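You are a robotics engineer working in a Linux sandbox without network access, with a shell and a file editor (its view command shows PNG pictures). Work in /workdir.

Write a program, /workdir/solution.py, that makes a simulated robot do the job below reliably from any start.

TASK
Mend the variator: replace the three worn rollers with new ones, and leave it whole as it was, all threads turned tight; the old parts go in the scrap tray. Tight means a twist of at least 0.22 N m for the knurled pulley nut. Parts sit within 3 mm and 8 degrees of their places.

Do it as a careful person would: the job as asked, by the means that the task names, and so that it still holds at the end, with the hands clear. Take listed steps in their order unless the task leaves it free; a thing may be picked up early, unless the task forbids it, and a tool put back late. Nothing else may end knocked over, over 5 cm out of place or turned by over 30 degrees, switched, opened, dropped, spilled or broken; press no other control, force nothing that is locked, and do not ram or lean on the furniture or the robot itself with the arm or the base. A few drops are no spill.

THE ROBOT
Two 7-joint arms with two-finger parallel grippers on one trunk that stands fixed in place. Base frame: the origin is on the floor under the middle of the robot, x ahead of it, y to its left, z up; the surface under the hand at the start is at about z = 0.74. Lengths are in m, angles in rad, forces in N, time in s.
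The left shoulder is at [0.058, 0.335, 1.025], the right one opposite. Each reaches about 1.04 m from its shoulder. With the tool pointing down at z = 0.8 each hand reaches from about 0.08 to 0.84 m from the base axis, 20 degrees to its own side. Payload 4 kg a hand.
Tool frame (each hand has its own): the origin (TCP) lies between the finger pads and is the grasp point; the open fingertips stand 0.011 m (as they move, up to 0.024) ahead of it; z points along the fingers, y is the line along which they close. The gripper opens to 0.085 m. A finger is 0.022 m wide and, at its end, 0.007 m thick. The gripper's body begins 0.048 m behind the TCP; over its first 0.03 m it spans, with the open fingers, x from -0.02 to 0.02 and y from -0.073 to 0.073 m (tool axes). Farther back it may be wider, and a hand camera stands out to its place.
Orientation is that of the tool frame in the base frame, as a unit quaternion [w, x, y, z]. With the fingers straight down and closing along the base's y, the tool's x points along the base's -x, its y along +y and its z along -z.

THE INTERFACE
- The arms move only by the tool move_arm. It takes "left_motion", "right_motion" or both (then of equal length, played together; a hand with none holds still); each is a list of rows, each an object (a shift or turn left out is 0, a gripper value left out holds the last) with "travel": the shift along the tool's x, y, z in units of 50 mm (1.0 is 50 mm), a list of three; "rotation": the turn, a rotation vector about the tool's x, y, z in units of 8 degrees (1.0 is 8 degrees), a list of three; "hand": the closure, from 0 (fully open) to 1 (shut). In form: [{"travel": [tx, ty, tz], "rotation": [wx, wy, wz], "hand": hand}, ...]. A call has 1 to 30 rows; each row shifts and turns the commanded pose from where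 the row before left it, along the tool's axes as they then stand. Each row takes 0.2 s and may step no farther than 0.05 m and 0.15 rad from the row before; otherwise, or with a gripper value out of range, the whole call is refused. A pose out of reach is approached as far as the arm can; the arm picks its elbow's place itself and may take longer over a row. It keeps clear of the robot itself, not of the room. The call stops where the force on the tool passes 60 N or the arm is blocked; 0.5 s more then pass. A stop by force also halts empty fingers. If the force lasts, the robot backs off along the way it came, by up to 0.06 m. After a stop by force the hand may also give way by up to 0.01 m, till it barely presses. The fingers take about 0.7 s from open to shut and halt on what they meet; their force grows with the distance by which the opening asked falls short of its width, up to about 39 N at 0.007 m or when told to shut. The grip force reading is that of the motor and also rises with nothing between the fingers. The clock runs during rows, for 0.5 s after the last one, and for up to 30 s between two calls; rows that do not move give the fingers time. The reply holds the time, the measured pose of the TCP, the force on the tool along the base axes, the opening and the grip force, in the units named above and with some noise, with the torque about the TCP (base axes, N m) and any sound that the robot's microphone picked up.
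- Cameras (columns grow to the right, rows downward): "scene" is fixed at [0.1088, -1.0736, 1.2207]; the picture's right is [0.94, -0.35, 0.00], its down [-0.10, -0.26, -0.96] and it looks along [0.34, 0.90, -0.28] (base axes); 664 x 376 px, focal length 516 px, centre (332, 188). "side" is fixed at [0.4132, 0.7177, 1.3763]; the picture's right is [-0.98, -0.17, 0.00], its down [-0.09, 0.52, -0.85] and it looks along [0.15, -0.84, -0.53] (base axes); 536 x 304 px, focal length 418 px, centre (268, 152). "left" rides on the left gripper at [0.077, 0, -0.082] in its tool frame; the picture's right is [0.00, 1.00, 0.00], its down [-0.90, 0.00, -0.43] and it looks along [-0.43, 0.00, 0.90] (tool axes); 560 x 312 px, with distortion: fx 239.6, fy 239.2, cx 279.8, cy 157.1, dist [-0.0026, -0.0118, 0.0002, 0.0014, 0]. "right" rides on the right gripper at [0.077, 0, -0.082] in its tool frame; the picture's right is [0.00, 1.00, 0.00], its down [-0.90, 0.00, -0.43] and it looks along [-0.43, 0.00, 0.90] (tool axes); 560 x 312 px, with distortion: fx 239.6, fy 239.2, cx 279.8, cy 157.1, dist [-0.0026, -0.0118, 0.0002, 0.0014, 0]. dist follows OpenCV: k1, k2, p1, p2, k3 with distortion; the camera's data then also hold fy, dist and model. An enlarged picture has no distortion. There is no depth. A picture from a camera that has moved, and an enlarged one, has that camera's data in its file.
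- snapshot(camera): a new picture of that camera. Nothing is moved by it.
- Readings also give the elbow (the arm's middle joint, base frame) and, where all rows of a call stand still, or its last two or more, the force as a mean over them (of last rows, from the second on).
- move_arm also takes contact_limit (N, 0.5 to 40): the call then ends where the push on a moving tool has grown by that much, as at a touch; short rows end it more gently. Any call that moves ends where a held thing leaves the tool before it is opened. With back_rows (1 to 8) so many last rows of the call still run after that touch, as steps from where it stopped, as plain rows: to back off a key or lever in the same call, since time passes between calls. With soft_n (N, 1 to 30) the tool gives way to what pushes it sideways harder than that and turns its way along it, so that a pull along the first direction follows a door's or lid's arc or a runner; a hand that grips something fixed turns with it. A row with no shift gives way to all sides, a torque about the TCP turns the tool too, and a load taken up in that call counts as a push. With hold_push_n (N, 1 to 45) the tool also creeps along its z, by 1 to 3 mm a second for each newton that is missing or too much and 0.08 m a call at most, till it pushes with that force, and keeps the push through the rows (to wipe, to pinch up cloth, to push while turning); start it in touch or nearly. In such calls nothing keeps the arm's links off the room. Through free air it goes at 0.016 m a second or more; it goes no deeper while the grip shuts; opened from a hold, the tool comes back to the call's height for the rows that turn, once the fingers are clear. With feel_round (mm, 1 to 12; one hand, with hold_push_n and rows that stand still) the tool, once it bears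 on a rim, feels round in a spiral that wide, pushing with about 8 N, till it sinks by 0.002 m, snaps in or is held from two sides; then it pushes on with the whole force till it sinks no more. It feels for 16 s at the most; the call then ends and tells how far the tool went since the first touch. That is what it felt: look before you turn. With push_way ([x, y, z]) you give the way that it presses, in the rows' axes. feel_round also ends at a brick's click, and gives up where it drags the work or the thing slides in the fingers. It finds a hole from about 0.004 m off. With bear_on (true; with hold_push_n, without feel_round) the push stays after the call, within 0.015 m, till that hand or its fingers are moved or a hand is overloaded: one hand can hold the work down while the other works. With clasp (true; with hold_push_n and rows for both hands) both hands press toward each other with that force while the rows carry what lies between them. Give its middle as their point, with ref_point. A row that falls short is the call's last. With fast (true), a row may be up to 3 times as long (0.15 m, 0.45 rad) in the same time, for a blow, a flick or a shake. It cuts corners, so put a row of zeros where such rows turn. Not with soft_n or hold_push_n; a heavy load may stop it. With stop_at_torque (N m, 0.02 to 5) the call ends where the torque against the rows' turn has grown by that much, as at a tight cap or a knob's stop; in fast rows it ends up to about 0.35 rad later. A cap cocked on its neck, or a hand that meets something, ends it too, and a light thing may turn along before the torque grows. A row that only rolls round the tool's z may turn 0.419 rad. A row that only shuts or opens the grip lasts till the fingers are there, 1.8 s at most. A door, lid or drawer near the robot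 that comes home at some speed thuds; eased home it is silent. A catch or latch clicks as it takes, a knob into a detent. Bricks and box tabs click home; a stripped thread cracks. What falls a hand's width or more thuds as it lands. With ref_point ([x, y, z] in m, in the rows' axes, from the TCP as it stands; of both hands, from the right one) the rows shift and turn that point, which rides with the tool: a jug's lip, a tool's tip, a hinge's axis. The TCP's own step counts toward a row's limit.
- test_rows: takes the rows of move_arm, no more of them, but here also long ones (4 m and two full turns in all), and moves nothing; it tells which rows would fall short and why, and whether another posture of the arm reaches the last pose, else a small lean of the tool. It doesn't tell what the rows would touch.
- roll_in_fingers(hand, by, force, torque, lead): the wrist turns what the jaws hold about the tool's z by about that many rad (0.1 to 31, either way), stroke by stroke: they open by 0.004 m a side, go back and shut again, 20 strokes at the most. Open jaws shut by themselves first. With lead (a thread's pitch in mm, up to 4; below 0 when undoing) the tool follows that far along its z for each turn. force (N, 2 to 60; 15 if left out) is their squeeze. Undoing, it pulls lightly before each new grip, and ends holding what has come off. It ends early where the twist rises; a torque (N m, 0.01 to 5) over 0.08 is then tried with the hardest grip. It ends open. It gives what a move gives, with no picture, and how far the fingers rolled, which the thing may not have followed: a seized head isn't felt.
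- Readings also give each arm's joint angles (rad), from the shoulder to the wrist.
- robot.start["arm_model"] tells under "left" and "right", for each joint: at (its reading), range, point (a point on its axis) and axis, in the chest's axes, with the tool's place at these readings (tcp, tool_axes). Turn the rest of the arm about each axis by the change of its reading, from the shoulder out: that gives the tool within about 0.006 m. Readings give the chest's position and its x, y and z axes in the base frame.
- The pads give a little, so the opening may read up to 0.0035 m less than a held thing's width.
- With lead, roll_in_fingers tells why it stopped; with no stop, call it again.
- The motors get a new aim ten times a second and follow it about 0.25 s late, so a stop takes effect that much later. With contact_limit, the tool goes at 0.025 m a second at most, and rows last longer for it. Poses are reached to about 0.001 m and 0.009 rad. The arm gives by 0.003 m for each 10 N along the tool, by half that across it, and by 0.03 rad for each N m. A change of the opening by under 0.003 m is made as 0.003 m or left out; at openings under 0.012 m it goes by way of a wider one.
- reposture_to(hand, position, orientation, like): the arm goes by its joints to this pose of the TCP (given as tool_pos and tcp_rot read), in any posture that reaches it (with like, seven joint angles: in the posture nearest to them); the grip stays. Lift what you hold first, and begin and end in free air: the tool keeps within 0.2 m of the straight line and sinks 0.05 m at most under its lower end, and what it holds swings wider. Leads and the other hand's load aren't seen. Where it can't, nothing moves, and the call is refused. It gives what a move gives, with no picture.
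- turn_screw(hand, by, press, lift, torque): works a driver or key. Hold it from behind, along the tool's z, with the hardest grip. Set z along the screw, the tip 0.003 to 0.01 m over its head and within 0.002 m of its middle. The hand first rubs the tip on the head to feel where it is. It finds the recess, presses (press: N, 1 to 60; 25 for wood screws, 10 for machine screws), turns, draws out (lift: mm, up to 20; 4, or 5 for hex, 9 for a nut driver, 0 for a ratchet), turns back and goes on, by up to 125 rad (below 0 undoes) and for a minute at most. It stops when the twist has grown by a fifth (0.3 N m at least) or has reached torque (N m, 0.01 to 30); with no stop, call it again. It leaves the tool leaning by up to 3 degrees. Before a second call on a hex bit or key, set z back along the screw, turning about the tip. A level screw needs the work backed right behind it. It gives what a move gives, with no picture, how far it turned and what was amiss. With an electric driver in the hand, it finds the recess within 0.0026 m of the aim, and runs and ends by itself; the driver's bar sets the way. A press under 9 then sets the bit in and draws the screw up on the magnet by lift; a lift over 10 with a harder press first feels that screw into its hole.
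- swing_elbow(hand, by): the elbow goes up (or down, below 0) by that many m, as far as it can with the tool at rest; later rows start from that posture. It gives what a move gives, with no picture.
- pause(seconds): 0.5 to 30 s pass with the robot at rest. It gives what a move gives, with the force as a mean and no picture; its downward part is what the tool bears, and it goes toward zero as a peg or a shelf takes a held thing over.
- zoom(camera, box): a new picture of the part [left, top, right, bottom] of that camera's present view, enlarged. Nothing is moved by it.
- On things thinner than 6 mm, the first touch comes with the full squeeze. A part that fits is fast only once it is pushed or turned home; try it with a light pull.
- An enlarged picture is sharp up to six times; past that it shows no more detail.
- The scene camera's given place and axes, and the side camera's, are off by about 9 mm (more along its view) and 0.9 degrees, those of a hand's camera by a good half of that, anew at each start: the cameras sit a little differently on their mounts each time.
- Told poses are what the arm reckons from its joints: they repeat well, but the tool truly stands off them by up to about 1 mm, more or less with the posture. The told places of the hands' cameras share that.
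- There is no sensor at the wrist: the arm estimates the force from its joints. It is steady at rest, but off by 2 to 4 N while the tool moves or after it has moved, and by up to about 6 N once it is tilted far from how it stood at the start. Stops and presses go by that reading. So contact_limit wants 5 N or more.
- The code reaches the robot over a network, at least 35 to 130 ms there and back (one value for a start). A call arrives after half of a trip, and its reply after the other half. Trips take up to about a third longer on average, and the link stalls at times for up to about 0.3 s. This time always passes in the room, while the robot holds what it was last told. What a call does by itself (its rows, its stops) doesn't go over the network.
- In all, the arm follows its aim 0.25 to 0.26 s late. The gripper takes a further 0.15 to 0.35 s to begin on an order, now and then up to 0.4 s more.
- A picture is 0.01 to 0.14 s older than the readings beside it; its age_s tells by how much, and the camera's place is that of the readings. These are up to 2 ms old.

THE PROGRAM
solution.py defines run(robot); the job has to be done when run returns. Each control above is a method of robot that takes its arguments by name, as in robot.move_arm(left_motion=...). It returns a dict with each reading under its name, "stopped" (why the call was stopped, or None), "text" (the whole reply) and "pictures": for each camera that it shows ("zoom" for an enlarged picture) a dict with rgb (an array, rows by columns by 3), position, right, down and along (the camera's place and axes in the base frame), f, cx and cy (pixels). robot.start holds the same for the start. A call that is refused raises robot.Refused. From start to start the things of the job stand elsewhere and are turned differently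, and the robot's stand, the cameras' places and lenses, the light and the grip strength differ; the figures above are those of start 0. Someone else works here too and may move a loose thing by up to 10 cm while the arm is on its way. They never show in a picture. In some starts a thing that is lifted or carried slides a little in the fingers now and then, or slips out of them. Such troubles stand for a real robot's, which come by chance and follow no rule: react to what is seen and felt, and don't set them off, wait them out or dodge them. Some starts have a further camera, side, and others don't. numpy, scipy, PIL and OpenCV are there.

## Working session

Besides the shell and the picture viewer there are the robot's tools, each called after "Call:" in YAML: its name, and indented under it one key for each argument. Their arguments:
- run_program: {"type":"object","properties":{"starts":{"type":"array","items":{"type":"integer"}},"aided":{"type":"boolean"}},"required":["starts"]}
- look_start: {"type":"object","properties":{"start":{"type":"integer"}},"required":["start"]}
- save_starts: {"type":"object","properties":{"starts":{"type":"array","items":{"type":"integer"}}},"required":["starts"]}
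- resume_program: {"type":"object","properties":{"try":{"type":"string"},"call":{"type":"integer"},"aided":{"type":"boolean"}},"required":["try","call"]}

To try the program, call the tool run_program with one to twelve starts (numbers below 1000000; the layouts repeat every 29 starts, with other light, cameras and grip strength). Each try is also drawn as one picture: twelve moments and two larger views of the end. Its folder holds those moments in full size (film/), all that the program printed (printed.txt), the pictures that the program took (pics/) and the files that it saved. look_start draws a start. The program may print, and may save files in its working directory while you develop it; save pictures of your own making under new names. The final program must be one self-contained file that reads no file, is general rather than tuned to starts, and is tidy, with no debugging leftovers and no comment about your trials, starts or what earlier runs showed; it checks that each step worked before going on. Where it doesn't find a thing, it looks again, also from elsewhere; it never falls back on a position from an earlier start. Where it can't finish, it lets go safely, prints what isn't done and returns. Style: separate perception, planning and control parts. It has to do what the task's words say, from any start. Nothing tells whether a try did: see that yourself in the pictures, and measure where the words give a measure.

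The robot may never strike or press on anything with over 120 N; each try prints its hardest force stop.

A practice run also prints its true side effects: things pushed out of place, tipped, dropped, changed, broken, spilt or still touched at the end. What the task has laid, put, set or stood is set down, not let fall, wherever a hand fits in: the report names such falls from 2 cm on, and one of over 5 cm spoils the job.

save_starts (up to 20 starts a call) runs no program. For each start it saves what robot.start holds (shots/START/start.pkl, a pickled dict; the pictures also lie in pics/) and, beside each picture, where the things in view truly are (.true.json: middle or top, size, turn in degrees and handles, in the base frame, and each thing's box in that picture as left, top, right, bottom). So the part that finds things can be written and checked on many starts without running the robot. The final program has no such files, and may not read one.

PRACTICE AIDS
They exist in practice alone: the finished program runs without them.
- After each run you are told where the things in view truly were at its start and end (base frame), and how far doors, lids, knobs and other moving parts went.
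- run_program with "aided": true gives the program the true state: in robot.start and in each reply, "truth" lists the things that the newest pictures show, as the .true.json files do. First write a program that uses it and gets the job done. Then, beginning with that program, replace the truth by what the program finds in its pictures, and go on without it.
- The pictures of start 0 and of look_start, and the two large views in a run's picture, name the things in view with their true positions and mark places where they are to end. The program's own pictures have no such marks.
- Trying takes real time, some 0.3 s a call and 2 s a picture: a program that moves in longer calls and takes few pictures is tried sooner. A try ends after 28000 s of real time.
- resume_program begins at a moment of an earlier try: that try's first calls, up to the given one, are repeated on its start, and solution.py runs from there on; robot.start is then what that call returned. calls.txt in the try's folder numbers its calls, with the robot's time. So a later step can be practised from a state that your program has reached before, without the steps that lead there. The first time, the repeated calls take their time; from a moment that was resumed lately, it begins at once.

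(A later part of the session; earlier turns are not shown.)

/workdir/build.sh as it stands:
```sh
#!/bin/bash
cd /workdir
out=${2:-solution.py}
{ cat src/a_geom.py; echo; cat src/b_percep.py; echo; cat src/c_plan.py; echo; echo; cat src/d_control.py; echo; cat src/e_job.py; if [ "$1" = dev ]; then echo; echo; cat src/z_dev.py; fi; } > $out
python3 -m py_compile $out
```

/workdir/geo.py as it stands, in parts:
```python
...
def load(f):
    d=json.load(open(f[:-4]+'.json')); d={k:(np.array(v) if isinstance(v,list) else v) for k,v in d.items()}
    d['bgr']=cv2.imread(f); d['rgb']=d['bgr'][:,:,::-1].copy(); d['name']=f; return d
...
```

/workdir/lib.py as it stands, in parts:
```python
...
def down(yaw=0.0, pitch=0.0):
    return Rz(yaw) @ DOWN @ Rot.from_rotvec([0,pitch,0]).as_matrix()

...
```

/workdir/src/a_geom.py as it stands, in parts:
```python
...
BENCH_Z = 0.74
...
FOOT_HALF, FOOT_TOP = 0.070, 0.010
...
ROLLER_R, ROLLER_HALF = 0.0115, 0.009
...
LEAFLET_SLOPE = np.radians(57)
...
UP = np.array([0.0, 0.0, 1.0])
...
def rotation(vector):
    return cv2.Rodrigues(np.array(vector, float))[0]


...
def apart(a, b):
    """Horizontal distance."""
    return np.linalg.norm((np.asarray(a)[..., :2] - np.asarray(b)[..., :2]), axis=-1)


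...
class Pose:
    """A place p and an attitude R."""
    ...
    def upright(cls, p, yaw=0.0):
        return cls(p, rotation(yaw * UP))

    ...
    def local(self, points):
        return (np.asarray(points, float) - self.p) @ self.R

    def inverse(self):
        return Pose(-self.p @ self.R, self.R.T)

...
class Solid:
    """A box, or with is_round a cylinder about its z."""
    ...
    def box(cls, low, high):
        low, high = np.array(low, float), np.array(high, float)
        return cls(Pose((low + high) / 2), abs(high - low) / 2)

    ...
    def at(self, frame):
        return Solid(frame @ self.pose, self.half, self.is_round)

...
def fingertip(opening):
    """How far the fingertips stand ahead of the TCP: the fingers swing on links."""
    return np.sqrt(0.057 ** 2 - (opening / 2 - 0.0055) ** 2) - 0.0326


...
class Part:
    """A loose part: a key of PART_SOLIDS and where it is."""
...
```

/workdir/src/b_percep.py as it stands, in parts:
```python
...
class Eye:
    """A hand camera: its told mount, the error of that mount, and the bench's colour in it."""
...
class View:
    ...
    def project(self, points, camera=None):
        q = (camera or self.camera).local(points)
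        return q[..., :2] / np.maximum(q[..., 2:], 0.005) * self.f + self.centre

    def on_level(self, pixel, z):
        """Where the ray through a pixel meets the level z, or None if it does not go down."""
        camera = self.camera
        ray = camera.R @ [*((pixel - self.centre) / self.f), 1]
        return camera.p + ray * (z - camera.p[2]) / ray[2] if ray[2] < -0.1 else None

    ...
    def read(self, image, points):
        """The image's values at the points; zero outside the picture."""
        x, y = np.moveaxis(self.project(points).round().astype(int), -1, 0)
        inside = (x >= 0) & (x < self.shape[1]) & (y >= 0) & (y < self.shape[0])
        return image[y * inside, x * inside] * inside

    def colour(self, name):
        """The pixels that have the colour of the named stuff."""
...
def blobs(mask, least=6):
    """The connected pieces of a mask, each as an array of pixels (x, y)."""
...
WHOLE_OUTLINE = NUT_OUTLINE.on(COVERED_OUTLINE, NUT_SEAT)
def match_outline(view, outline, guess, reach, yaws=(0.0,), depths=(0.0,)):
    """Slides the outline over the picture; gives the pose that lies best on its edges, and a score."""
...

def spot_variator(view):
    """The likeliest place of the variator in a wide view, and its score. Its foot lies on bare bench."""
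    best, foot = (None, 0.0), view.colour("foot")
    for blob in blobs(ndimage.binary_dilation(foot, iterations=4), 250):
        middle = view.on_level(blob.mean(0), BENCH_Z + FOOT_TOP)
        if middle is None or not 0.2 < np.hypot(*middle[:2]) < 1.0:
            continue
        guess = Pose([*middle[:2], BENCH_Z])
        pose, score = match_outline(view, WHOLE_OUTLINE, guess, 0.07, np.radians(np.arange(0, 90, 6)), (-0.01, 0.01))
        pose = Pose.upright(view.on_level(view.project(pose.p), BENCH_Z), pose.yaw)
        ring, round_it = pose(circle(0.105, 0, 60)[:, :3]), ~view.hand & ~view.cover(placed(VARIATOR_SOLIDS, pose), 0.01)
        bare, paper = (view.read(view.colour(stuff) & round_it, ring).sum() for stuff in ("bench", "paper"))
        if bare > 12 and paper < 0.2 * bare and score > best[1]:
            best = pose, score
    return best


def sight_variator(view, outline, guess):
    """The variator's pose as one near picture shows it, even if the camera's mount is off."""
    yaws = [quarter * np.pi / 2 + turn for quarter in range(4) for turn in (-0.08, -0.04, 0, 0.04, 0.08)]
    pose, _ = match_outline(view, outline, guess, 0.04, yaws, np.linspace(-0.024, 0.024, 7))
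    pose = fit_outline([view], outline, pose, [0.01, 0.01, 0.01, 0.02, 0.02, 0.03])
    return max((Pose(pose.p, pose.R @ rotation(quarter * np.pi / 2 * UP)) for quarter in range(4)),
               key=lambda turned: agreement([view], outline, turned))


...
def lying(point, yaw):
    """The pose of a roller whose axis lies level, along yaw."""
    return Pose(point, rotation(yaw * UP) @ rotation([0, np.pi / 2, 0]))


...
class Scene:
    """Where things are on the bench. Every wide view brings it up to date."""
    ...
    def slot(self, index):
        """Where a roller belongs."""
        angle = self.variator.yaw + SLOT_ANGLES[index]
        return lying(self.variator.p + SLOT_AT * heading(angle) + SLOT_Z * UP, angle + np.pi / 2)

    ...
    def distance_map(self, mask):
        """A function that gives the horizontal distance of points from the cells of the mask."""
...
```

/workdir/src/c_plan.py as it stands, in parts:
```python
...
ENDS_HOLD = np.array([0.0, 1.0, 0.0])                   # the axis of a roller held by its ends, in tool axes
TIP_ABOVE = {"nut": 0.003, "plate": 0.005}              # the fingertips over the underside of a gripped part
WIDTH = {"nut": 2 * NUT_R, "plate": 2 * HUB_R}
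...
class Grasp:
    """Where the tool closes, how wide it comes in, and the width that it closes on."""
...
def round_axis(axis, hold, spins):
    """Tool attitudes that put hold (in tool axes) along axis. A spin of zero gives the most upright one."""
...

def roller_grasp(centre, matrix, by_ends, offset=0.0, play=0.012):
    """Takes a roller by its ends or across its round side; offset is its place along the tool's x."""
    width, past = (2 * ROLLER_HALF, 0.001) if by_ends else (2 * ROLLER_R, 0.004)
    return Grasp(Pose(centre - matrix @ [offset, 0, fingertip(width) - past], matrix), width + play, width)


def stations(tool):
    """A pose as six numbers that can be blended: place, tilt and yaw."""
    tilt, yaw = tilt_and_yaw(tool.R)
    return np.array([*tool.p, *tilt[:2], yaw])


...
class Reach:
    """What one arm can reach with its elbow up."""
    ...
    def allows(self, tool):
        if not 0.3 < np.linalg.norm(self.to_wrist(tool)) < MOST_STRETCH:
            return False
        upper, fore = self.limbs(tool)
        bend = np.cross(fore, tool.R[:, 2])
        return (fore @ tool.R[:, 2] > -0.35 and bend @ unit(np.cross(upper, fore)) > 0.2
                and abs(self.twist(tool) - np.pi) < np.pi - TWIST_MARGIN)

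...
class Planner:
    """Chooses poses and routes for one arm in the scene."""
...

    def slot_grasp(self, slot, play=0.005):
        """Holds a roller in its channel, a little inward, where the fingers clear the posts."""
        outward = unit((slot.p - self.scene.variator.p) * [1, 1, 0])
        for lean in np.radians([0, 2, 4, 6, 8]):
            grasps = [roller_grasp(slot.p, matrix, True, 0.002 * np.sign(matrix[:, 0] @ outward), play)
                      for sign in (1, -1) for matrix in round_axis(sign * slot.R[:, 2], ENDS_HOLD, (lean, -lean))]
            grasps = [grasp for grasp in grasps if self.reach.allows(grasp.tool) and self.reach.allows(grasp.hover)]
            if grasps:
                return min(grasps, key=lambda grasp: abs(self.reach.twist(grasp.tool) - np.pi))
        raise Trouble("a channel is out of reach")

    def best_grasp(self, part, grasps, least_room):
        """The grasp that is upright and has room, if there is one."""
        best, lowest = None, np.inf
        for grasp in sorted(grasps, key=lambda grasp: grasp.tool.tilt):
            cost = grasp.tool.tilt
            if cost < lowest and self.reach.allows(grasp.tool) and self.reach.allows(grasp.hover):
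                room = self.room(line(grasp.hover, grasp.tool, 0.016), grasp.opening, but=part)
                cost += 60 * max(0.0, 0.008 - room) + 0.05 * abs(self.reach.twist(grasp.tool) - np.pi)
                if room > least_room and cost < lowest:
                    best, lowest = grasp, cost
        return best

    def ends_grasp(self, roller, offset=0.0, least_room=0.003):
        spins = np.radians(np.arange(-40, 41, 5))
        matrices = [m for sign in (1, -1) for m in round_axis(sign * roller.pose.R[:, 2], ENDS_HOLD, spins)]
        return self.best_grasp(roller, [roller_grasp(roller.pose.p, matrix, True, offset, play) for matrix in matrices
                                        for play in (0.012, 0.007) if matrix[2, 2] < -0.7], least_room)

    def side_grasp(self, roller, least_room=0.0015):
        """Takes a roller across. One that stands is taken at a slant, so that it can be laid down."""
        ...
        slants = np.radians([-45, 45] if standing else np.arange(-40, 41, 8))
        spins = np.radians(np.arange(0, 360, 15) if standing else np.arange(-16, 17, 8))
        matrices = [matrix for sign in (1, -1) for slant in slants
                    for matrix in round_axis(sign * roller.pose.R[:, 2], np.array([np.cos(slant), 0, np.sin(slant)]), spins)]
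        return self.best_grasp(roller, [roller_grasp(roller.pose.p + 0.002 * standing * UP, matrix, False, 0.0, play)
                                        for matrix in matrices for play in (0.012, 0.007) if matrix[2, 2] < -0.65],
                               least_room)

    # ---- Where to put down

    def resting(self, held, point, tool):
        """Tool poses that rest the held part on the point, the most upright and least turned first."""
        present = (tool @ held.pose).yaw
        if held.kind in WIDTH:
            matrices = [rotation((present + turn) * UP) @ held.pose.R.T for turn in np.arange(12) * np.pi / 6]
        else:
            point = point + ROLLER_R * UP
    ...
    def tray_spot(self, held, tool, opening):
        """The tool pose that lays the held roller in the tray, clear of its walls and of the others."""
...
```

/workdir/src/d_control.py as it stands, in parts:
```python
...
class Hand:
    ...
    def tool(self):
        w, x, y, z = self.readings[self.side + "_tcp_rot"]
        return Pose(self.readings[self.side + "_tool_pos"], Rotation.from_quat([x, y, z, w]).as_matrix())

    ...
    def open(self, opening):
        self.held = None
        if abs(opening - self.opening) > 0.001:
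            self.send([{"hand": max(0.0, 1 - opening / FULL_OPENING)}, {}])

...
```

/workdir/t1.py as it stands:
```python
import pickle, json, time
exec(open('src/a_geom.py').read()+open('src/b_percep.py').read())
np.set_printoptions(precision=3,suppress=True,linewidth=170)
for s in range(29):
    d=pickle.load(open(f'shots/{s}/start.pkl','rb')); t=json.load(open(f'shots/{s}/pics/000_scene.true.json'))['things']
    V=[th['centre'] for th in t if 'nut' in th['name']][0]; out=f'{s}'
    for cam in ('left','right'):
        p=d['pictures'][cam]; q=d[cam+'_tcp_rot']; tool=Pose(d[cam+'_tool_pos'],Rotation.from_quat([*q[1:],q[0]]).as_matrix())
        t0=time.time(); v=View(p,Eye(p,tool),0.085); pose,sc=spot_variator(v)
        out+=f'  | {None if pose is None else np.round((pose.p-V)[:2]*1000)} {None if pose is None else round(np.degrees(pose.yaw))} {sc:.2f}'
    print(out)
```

View /workdir/m.png

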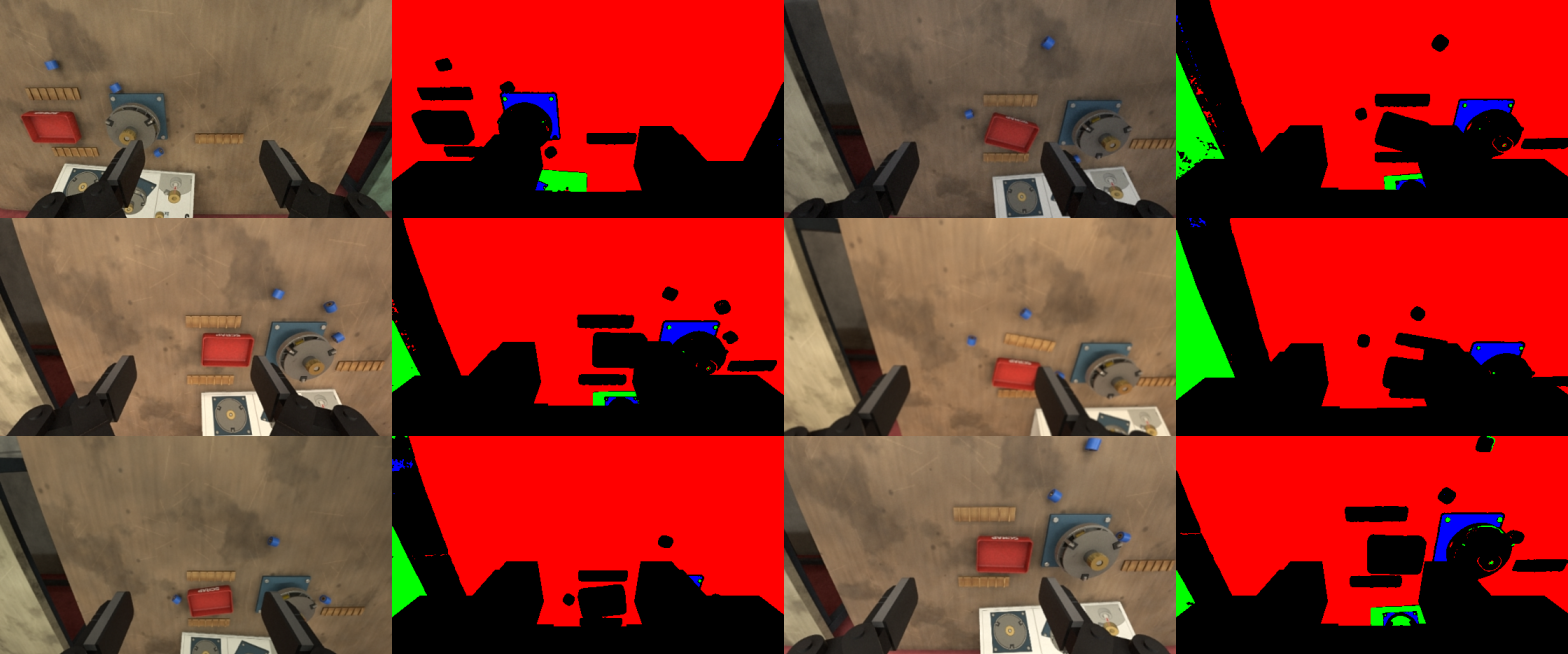

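```bash
cd /workdir; python3 - <<'E'
p='/workdir/src/b_percep.py'; s=open(p).read()
old=s[s.index('def spot_variator'):s.index('def sight_variator')]
new='''def spot_variator(view):
    """The likeliest place of the variator in a wide view, and its score. Its foot borders on bench, not on paper."""
    best, bench, paper = (None, 0.0), view.colour("bench"), view.colour("paper")
    for blob in blobs(ndimage.binary_dilation(view.colour("foot"), iterations=6), 400):
        middle, (x, y) = view.on_level(blob.mean(0), BENCH_Z + FOOT_TOP), blob.T
        if middle is None or not 0.2 < np.hypot(*middle[:2]) < 1.0 or bench[y, x].sum() < 2 * paper[y, x].sum() + 30:
            continue
        guess = Pose([*middle[:2], BENCH_Z])
        pose, score = match_outline(view, WHOLE_OUTLINE, guess, 0.07, np.radians(np.arange(0, 90, 6)), (-0.01, 0.01))
        if score > best[1]:
            best = Pose.upright(view.on_level(view.project(pose.p), BENCH_Z), pose.yaw), score
    return best


'''
s=s.replace(old,new); open(p,'w').write(s)
E
python3 t1.py
cat > tp.py <<'E'
# offline planner test with true layouts
import pickle, json, time, sys
exec(open('src/a_geom.py').read()+open('src/b_percep.py').read()+open('src/c_plan.py').read())
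np.set_printoptions(precision=3,suppress=True,linewidth=170)
def world(s):
    d=pickle.load(open(f'shots/{s}/start.pkl','rb')); T={}
    for cam in d['pictures']:
        for th in json.load(open(f'shots/{s}/pics/000_{cam}.true.json'))['things']:
            if 'centre' in th: T[(th['name'],tuple(th['centre']))]=th
    sc=Scene(); sc.bare[:]=True; sc.fitted=[]
    for (n,c),th in T.items():
        c=np.array(c); y=np.radians(th['yaw'])
        if 'nut' in n: sc.variator=Pose([c[0],c[1],0.74])
        if n=='scrap tray': sc.tray=Pose.upright([c[0],c[1],.74],y)
        if n=='blue roller': sc.parts.append(Part('new roller',lying(c+[0,0,.0005],y+np.pi/2) if c[2]>0.75 else Pose(c)))
        if 'cradle' in n: sc.cradles|=(abs(Pose.upright(c,y).local(sc.cells)[...,:2])<[.07,.016]).all(-1)
    sc.to_cradles=sc.distance_map(sc.cradles); sc.bare&=~sc.cradles
    sc.leaflet=Solid.box([0,-.5,0],[.3,.5,.33]).at(Pose(sc.variator.p+[.18,0,0],rotation([0,np.pi/2-LEAFLET_SLOPE,0])))
    P={}
    for side in ('left','right'):
        q=d[side+'_tcp_rot']; tool=Pose(d[side+'_tool_pos'],Rotation.from_quat([*q[1:],q[0]]).as_matrix())
        P[side]=Planner(sc,Reach(d['arm_model'][side],Pose(d['chest position'])),Eye(d['pictures'][side],tool))
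    return sc,P
def g(x): return '  -  ' if x is None else f"{np.degrees(x.tool.tilt):2.0f}/{x.opening*1000:.0f}"
if __name__=='__main__':
  for s in map(int,sys.argv[1:]) if sys.argv[1:] else range(29):
    t0=time.time()
    sc,P=world(s); main,other=sorted(P,key=lambda k:apart(P[k].reach.shoulder,sc.variator.p)); pl=P[main]
    out=f'{s:2d} {main:5s} slots '+' '.join(g(pl.slot_grasp(sc.slot(i))) for i in (0,2,4))
    gr=pl.slot_grasp(sc.slot(0)); held=Part('worn roller',gr.tool.inverse()@sc.slot(0))
    if sc.tray: out+=f' tray {np.degrees(pl.tray_spot(held,gr.hover,0.027).tilt):2.0f} '
    for r in list(sc.parts):
        e=pl.ends_grasp(r,0.002)
        out+=' | '+g(e)
        if e is None: out+=f' (side {g(pl.side_grasp(r))}; other {g(P[other].ends_grasp(r))} {g(P[other].side_grasp(r))})'
    print(out, f'{time.time()-t0:.1f}s')
E
python3 tp.py
```

```text
0  | [-0.  6.] 6 0.45  | [11.  5.] 0 0.40
1  | [4. 6.] 0 0.42  | [8. 8.] 0 0.44
2  | [10. -2.] 0 0.42  | [11. -7.] 0 0.43
3  | [8. 4.] 0 0.40  | [12.  8.] 0 0.41
4  | [  8. -17.] 0 0.41  | [11. -7.] 0 0.39
5  | [15. -4.] 0 0.45  | [-0.  3.] 0 0.42
6  | [3. 1.] 0 0.38  | [11. -1.] 0 0.38
7  | [ 7. -8.] 0 0.42  | [11. -4.] 0 0.38
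8  | [8. 4.] 0 0.42  | [13. 10.] 0 0.42
9  | [ 5. -5.] 0 0.45  | [ 7. -8.] 0 0.40
10  | [ 7. -1.] 0 0.40  | [13.  2.] 0 0.49
11  | [-12.   0.] 0 0.38  | [ 9. -4.] 0 0.26
12  | [5. 1.] 0 0.46  | [18.  8.] 0 0.43
13  | [-2.  2.] 0 0.42  | [ 5. -8.] 0 0.32
14  | [  8. -15.] 0 0.39  | [3. 5.] 0 0.46
15  | [ 3. -3.] 0 0.43  | [  3. -16.] 0 0.36
16  | [6. 5.] 0 0.39  | [  4. -15.] 0 0.36
17  | [ 6. -0.] 0 0.42  | [9. 9.] 0 0.35
18  | [-1.  2.] 0 0.41  | [3. 4.] 0 0.40
19  | [3. 2.] 0 0.37  | [17. -7.] 0 0.34
20  | [11.  3.] 0 0.47  | [8. 7.] 0 0.41
21  | [11.  6.] 0 0.39  | [11.  3.] 0 0.40
22  | [  9. -10.] 0 0.44  | [0. 1.] 0 0.41
23  | [-4. -6.] 0 0.41  | [-9.  0.] 0 0.42
24  | [-8.  5.] 0 0.42  | [ 7. -6.] 0 0.39
25  | [ 1. -2.] 0 0.43  | [10.  5.] 0 0.38
26  | [ 5. -5.] 0 0.38  | [  1. -24.] 0 0.38
27  | [ 5. -1.] 0 0.44  | [ 8. -4.] 0 0.36
28  | [ 3. -5.] 0 0.36  | [24.  7.] 0 0.35
 0 left  slots  0/23  0/23  0/23 tray 14  |  0/25 | 20/30 |  0/30 0.6s
 1 left  slots  0/23  0/23  0/23 tray  0  |  0/30 |  0/30 |   -   (side 11/35; other   -   11/35) 1.5s
 2 left  slots  0/23  0/23  0/23 tray  0  |  0/30 |  0/30 |  0/30 0.5s
 3 left  slots  0/23  0/23  0/23 tray  0  |  0/30 |  0/30 |  0/30 1.0s
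 4 left  slots  0/23  0/23  0/23 tray  7  |  0/30 |  0/25 |  0/30 0.5s
 5 left  slots  0/23  0/23  0/23 tray  0  |  0/30 |  0/30 |  0/30 0.6s
 6 left  slots  0/23  0/23  0/23 tray  7  | 35/30 |  0/30 |  0/30 0.4s
 7 left  slots  0/23  0/23  0/23 tray  0  |  0/30 |  0/30 |  0/30 0.5s
 8 left  slots  0/23  0/23  0/23 tray  0  |  0/30 |  5/30 |  0/25 0.6s
 9 left  slots  0/23  0/23  0/23 tray  7  |  0/25 |  0/30 |   -   (side  8/35; other   -    0/35) 0.6s
10 left  slots  0/23  0/23  0/23 | 15/30 |  0/30 | 10/30 0.0s
11 left  slots  2/23  0/23  0/23 | 15/30 |  0/30 |  0/30 0.0s
12 left  slots  0/23  0/23  0/23 tray  7  |  0/30 | 30/25 |  0/30 0.5s
13 left  slots  0/23  0/23  0/23 tray  7  |  0/30 |  5/30 |  0/30 0.4s
14 left  slots  0/23  0/23  0/23 tray  0  |  0/25 |  0/30 |  0/30 0.4s
15 left  slots  0/23  0/23  0/23 tray  0  | 20/30 | 15/30 |  0/30 0.5s
16 left  slots  0/23  0/23  0/23 tray  7  |  0/30 |  0/30 |  0/30 0.5s
17 left  slots  0/23  0/23  0/23 tray  0  |  0/30 |   -   (side 11/30; other  0/30  8/30) |  0/30 1.2s
18 left  slots  0/23  0/23  0/23 tray  0  |  0/25 |  0/30 |  0/30 0.5s
19 left  slots  0/23  0/23  0/23 tray  0  |  0/30 |  5/30 |  0/30 0.5s
20 left  slots  0/23  0/23  0/23 tray  0  |  0/25 |  0/30 |  0/30 0.8s
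21 left  slots  0/23  0/23  0/23 tray  0  |  0/25 |  0/30 |  5/30 0.5s
22 left  slots  0/23  0/23  0/23 tray  7  |  5/30 |   -   (side   -  ; other   -     -  ) |  0/30 0.5s
23 right slots  0/23  0/23  0/23 tray  0  |   -   (side 16/35; other 20/30  8/35) | 15/30 |  5/30 1.2s
24 left  slots  0/23  0/23  0/23 tray 14  |  5/30 |  0/30 |  0/30 0.6s
25 left  slots  0/23  0/23  0/23 |  0/30 | 25/30 |  0/30 0.1s
26 left  slots  0/23  0/23  0/23 tray  7  |  5/30 |  0/30 |  0/30 0.5s
27 left  slots  0/23  0/23  0/23 tray  0  | 20/30 |   -   (side  0/30; other   -    0/30) |  0/30 0.7s
28 left  slots  2/23  0/23  0/23 tray 14  | 25/30 |  0/30 |  0/30 0.3s
```

```bash
cd /workdir; python3 - <<'E'
p='/workdir/src/c_plan.py'; s=open(p).read()
old=s[s.index('def roller_grasp'):s.index('def stations')]
new='''def roller_grasp(centre, matrix, width, play, offset=0.0, past=0.001):
    """Takes a roller that lies offset along the tool's x, with the fingertips that far past its middle."""
    return Grasp(Pose(centre - matrix @ [offset, 0, fingertip(width) - past], matrix), width + play, width)


'''
s=s.replace(old,new)
s=s.replace("roller_grasp(slot.p, matrix, True, 0.002 * np.sign(matrix[:, 0] @ outward), play)","roller_grasp(slot.p, matrix, 2 * ROLLER_HALF, 0.005, 0.002 * np.sign(matrix[:, 0] @ outward))")
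s=s.replace("def slot_grasp(self, slot, play=0.005):","def slot_grasp(self, slot):")
old=s[s.index('    def ends_grasp'):s.index('    # ---- Where to put down')]
new='''    def ends_grasp(self, roller, offset=0.0):
        """Takes a lying roller by its ends, as it must be held to go into a channel."""
        grasps = [roller_grasp(roller.pose.p, matrix, 2 * ROLLER_HALF, play, offset)
                  for sign, play in product((1, -1), PLAYS)
                  for matrix in round_axis(sign * roller.pose.R[:, 2], ENDS_HOLD, np.radians(np.arange(-35, 36, 5)))]
        return self.best_grasp(roller, grasps, 0.003)

    def side_grasp(self, roller):
        """Takes a roller across. One that stands is taken at a slant, so that it can be laid down."""
        standing = roller.pose.tilt < 0.5
        slants = np.radians([-45, 45] if standing else np.arange(-40, 41, 8))
        spins = np.radians(np.arange(0, 360, 15) if standing else np.arange(-16, 17, 8))
        grasps = [roller_grasp(roller.pose.p + 0.002 * standing * UP, matrix, 2 * ROLLER_R, play,
                               past=0.004 - 0.005 * abs(np.sin(slant)))
                  for sign, slant, play in product((1, -1), slants, PLAYS)
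                  for matrix in round_axis(sign * roller.pose.R[:, 2], rotation([0, -slant, 0])[:, 0], spins)]
        return self.best_grasp(roller, grasps, 0.0015)

'''
s=s.replace(old,new)
s=s.replace('''            if cost < lowest and self.reach.allows(grasp.tool) and self.reach.allows(grasp.hover):''','''            if (cost < lowest and grasp.tool.R[2, 2] < -0.65
                    and self.reach.allows(grasp.tool) and self.reach.allows(grasp.hover)):''')
s=s.replace('''TIP_ABOVE =''','''PLAYS = (0.012, 0.007)                                  # how much wider than a roller the fingers may come in
TIP_ABOVE =''',1)
open(p,'w').write(s)
E
python3 tp.py 22 1 23; ./build.sh dev
```

```text
22 left  slots  0/23  0/23  0/23 tray  7  |  5/30 |   -   (side 45/35; other   -   45/35) |  0/30 0.5s
 1 left  slots  0/23  0/23  0/23 tray  0  |  0/30 |  0/30 |   -   (side 11/35; other   -   11/35) 1.4s
23 right slots  0/23  0/23  0/23 tray  0  |   -   (side 16/35; other 20/30  8/35) | 15/30 |  5/30 1.2s
```

Call:
run_program:
  starts: [0,11]
  aided: true

```text
start 0: the program ran to its end; ended at 295 s after 67 calls; force stops 0; side effects: none; picture: runs/011_start0/film.png
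truly, at the start (base frame, m): blue roller middle [0.551, 0.081, 0.751], turned 71.0 degrees; blue roller middle [0.798, -0.014, 0.751], turned 172.0 degrees; yellow roller middle [0.66, 0.098, 0.801], turned 90.0 degrees; blue roller middle [0.418, -0.157, 0.751], turned -13.0 degrees; yellow roller middle [0.627, 0.041, 0.801], turned -150.0 degrees; ramp plate middle [0.661, 0.06, 0.822], turned -90.0 degrees; knurled pulley nut middle [0.66, 0.06, 0.838], turned -90.0 degrees; worn roller middle [0.66, 0.022, 0.801], turned -90.0 degrees; worn roller middle [0.627, 0.079, 0.801], turned 150.0 degrees; scrap tray top [0.696, -0.126, 0.744], turned -94.0 degrees; roller cradle middle [0.59, -0.16, 0.745], turned -90.0 degrees; roller cradle middle [0.73, 0.28, 0.745], turned -90.0 degrees; scrap tray middle [0.696, -0.126, 0.754], turned -94.0 degrees; roller cradle middle [0.78, -0.16, 0.745], turned -90.0 degrees
truly, at the end (base frame, m): blue roller middle [0.551, 0.081, 0.751], turned 71.0 degrees; blue roller middle [0.798, -0.014, 0.751], turned 172.0 degrees; yellow roller middle [0.66, 0.098, 0.801], turned 90.0 degrees; blue roller middle [0.418, -0.157, 0.751], turned -13.0 degrees; yellow roller middle [0.627, 0.041, 0.801], turned -150.0 degrees; ramp plate middle [0.66, 0.06, 0.822], turned -90.0 degrees; knurled pulley nut middle [0.647, 0.201, 0.747], turned -27.0 degrees; worn roller middle [0.66, 0.022, 0.801], turned -90.0 degrees; worn roller middle [0.627, 0.079, 0.801], turned 150.0 degrees; scrap tray top [0.696, -0.126, 0.744], turned -94.0 degrees; roller cradle middle [0.73, 0.28, 0.745], turned -90.0 degrees; leaflet middle [0.937, 0.047, 0.873], turned -86.0 degrees; scrap tray middle [0.696, -0.126, 0.754], turned -94.0 degrees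; roller cradle middle [0.59, -0.16, 0.745], turned -90.0 degrees; roller cradle middle [0.78, -0.16, 0.745], turned -90.0 degrees
new[0.548 0.083] new[ 0.799 -0.012] new[ 0.417 -0.157] wor[0.197 0.282] wor[0.209 0.359] new[ 0.405 -0.178] (0.0s)
  291.2 #64         inspect -> V64 
  291.2 #64         check_hold left
  291.2 #65           locate_held nut:P(-0.0013,0.0011,0.0269|y145.0 zaxis[ 0.001  0.004 -1.   ]) V65 -> P(-0.0006,0.0001,0.0256|y145.0 zaxis[-0.008  0.004 -1.   ]) TRUE err_mm [0.5 1.6 2.5] yaw 24.0 tilt 0 (0.0s)
  291.2 #65         check_hold -> 0.0018 
  294.2 #66             >> move_arm ["left joints allow a turn about the tool's z of: [4.363, -2.793]", 'stopped in row 12 (left hand): the held thing left the tool; the commanded pose is now the measured one']
  295.2 #67           !! TROUBLE travel the nut slipped out of the fingers
  295.2 #67   CRASH Traceback (most recent call last):
  File "solution.py", line 1754, in run
    _run(_Spy(robot))
    ~~~~^^^^^^^^^^^^^
  File "solution.py", line 1606, in run
    Job(robot).run()
    ~~~~~~~~~~~~~~^^
  File "solution.py", line 1583, in run
    self.remove_nut()
    ~~~~~~~~~~~~~~~^^
  File "solution.py", line 1651, in wrapper
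    out = fn(*a, **k)
  File "solution.py", line 1459, in remove_nut
    self.put_aside(hand)
    ~~~~~~~~~~~~~~^^^^^^
  File "solution.py", line 1651, in wrapper
    out = fn(*a, **k)
  File "solution.py", line 1407, in put_aside
    self.put_down(hand, lambda: hand.plan.free_spot(hand.held, hand.tool, hand.opening + 0.009, self.hand.reach))
    ~~~~~~~~~~~~~^^^^^^^^^^^^^^^^^^^^^^^^^^^^^^^^^^^^^^^^^^^^^^^^^^^^^^^^^^^^^^^^^^^^^^^^^^^^^^^^^^^^^^^^^^^^^^^^
  File "solution.py", line 1651, in wrapper
    out = fn(*a, **k)
  File "solution.py", line 1398, in put_down
    hand.travel(pose.shifted(0.03 * UP))
    ~~~~~~~~~~~^^^^^^^^^^^^^^^^^^^^^^^^^
  File "solution.py", line 1651, in wrapper
    out = fn(*a, **k)
  File "solution.py", line 1172, in travel
    self.play(self.plan.route(self.tool, self.twist, goal, self.opening, self.held, LADEN if self.held else BRISK))
    ~~~~~~~~~^^^^^^^^^^^^^^^^^^^^^^^^^^^^^^^^^^^^^^^^^^^^^^^^^^^^^^^^^^^^^^^^^^^^^^^^^^^^^^^^^^^^^^^^^^^^^^^^^^^^^^
  File "solution.py", line 1160, in play
    stopped = self.send([{"travel": (step.p / 0.05).tolist(),
                          "rotation": (rotation_vector(step.R) / np.radians(8)).tolist()} for step in steps],
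                        **options)
  File "solution.py", line 1152, in send
    raise Trouble(f"the {kind} slipped out of the fingers")
<run_path>.Trouble: the nut slipped out of the fingers

.
.
.
.
.
.
.
.
.
.
.
.

start 11: the program ran to its end; ended at 392 s after 116 calls; force stops 0; side effects: blue roller is still touched; picture: runs/011_start11/film.png
truly, at the start (base frame, m): blue roller middle [0.821, 0.08, 0.751], turned 152.0 degrees; blue roller middle [0.494, 0.033, 0.751], turned -155.0 degrees; yellow roller middle [0.71, 0.148, 0.801], turned 90.0 degrees; blue roller middle [0.548, 0.024, 0.751], turned 114.0 degrees; ramp plate middle [0.71, 0.11, 0.822], turned -90.0 degrees; knurled pulley nut middle [0.71, 0.11, 0.838], turned -90.0 degrees; worn roller middle [0.677, 0.129, 0.801], turned 150.0 degrees; scrap tray top [0.734, -0.132, 0.744], turned -83.0 degrees; roller cradle middle [0.64, -0.11, 0.745], turned -90.0 degrees
truly, at the end (base frame, m): blue roller middle [0.821, 0.08, 0.751], turned 152.0 degrees; yellow roller middle [0.743, 0.091, 0.801], turned -30.0 degrees; blue roller middle [0.743, 0.13, 0.824], turned -150.0 degrees; yellow roller middle [0.71, 0.148, 0.801], turned 90.0 degrees; blue roller middle [0.548, 0.024, 0.751], turned 114.0 degrees; yellow roller middle [0.677, 0.091, 0.801], turned -150.0 degrees; ramp plate middle [0.662, 0.306, 0.748], turned -71.0 degrees; knurled pulley nut middle [0.564, 0.114, 0.747], turned -108.0 degrees; worn roller middle [0.71, 0.072, 0.801], turned -90.0 degrees; worn roller middle [0.743, 0.129, 0.801], turned 30.0 degrees; worn roller middle [0.712, -0.106, 0.755], turned -180.0 degrees; scrap tray top [0.734, -0.132, 0.744], turned -83.0 degrees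; roller cradle middle [0.78, 0.33, 0.745], turned -90.0 degrees; leaflet middle [0.987, 0.111, 0.873], turned -85.0 degrees; roller cradle middle [0.83, -0.11, 0.745], turned -90.0 degrees; roller cradle middle [0.64, -0.11, 0.745], turned -90.0 degrees
9]) -> None at P(0.7382,0.1268,0.8706|y30.3 zaxis[ 0.034  0.022 -0.999]) tw4.01/3.98 o0.0181 F[-1.2, -1.1, -1.2] (0.2s)
  390.3 #113      sight_in [0.7418 0.1305 0.8024] 0.0450
  390.3 #114      sight_in -> P(0.7093,0.1106,0.7410|y0.5 zaxis[0. 0. 1.]) 
  390.3 #114    over_channel -> [P(0.7420,0.1299,0.8024|y120.5 zaxis[-0.507  0.862  0.   ]), G(P(0.7396,0.1285,0.8256|y30.5 zaxis[ 0.03   0.018 -0.999]) o0.023 w0.018)] 
  390.3 #114    check_hold left
  390.3 #115      locate_held new roller:P(0.0023,-0.0001,0.0235|y-122.2 zaxis[ 0.005 -1.    -0.002]) V115 -> P(0.0017,-0.0001,0.0232|y-122.2 zaxis[ 0.005 -1.    -0.002]) TRUE err_mm [-2.2  1.8  1.4] yaw -150.0 tilt 3 (0.0s)
  390.3 #115    check_hold -> 0.0006 
  390.3 #115    insert P(0.7399,0.1285,0.8255|y30.5 zaxis[ 0.03   0.018 -0.999]) 0.0130 0.0040 [[0, 0, 0, 0, 0, 0], [0, 0.0008, 0, 0, 0, 0], [0, -0.0008, 0, 0, 0, 0], [0, 0.0016, 0, 0, 0, 0], [0, -0.0016, 0, 0, 0, 0]]
  392.4 #116          >> move_arm ["left joints allow a turn about the tool's z of: [4.014, -2.269]"]
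  392.4 #116        !! TROUBLE arrive the left arm did not get there (out of reach)
  392.4 #116  CRASH Traceback (most recent call last):
  File "solution.py", line 1754, in run
    _run(_Spy(robot))
    ~~~~^^^^^^^^^^^^^
  File "solution.py", line 1606, in run
    Job(robot).run()
    ~~~~~~~~~~~~~~^^
  File "solution.py", line 1589, in run
    self.fit_roller(self.channels.index(None))
    ~~~~~~~~~~~~~~~^^^^^^^^^^^^^^^^^^^^^^^^^^^
  File "solution.py", line 1651, in wrapper
    out = fn(*a, **k)
  File "solution.py", line 1574, in fit_roller
    self.insert(Pose(slot.p - grasp.tool.R @ hand.held.pose.p, grasp.tool.R), 0.013, 0.004, ROLLER_NUDGES)
    ~~~~~~~~~~~^^^^^^^^^^^^^^^^^^^^^^^^^^^^^^^^^^^^^^^^^^^^^^^^^^^^^^^^^^^^^^^^^^^^^^^^^^^^^^^^^^^^^^^^^^^
  File "solution.py", line 1651, in wrapper
    out = fn(*a, **k)
  File "solution.py", line 1414, in insert
    hand.arrive(aim.shifted(entry * UP))
    ~~~~~~~~~~~^^^^^^^^^^^^^^^^^^^^^^^^^
  File "solution.py", line 1651, in wrapper
    out = fn(*a, **k)
  File "solution.py", line 1184, in arrive
    self.play(line(self.tool, behind, CAREFUL) + [behind] + line(behind, goal, 0.003))
    ~~~~~~~~~^^^^^^^^^^^^^^^^^^^^^^^^^^^^^^^^^^^^^^^^^^^^^^^^^^^^^^^^^^^^^^^^^^^^^^^^^
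  File "solution.py", line 1167, in play
    raise Trouble(f"the {self.side} arm did not get there ({stopped or 'out of reach'})")
<run_path>.Trouble: the left arm did not get there (out of reach)

.
.
.
.
.
.
.
.
.
.
.
.
```

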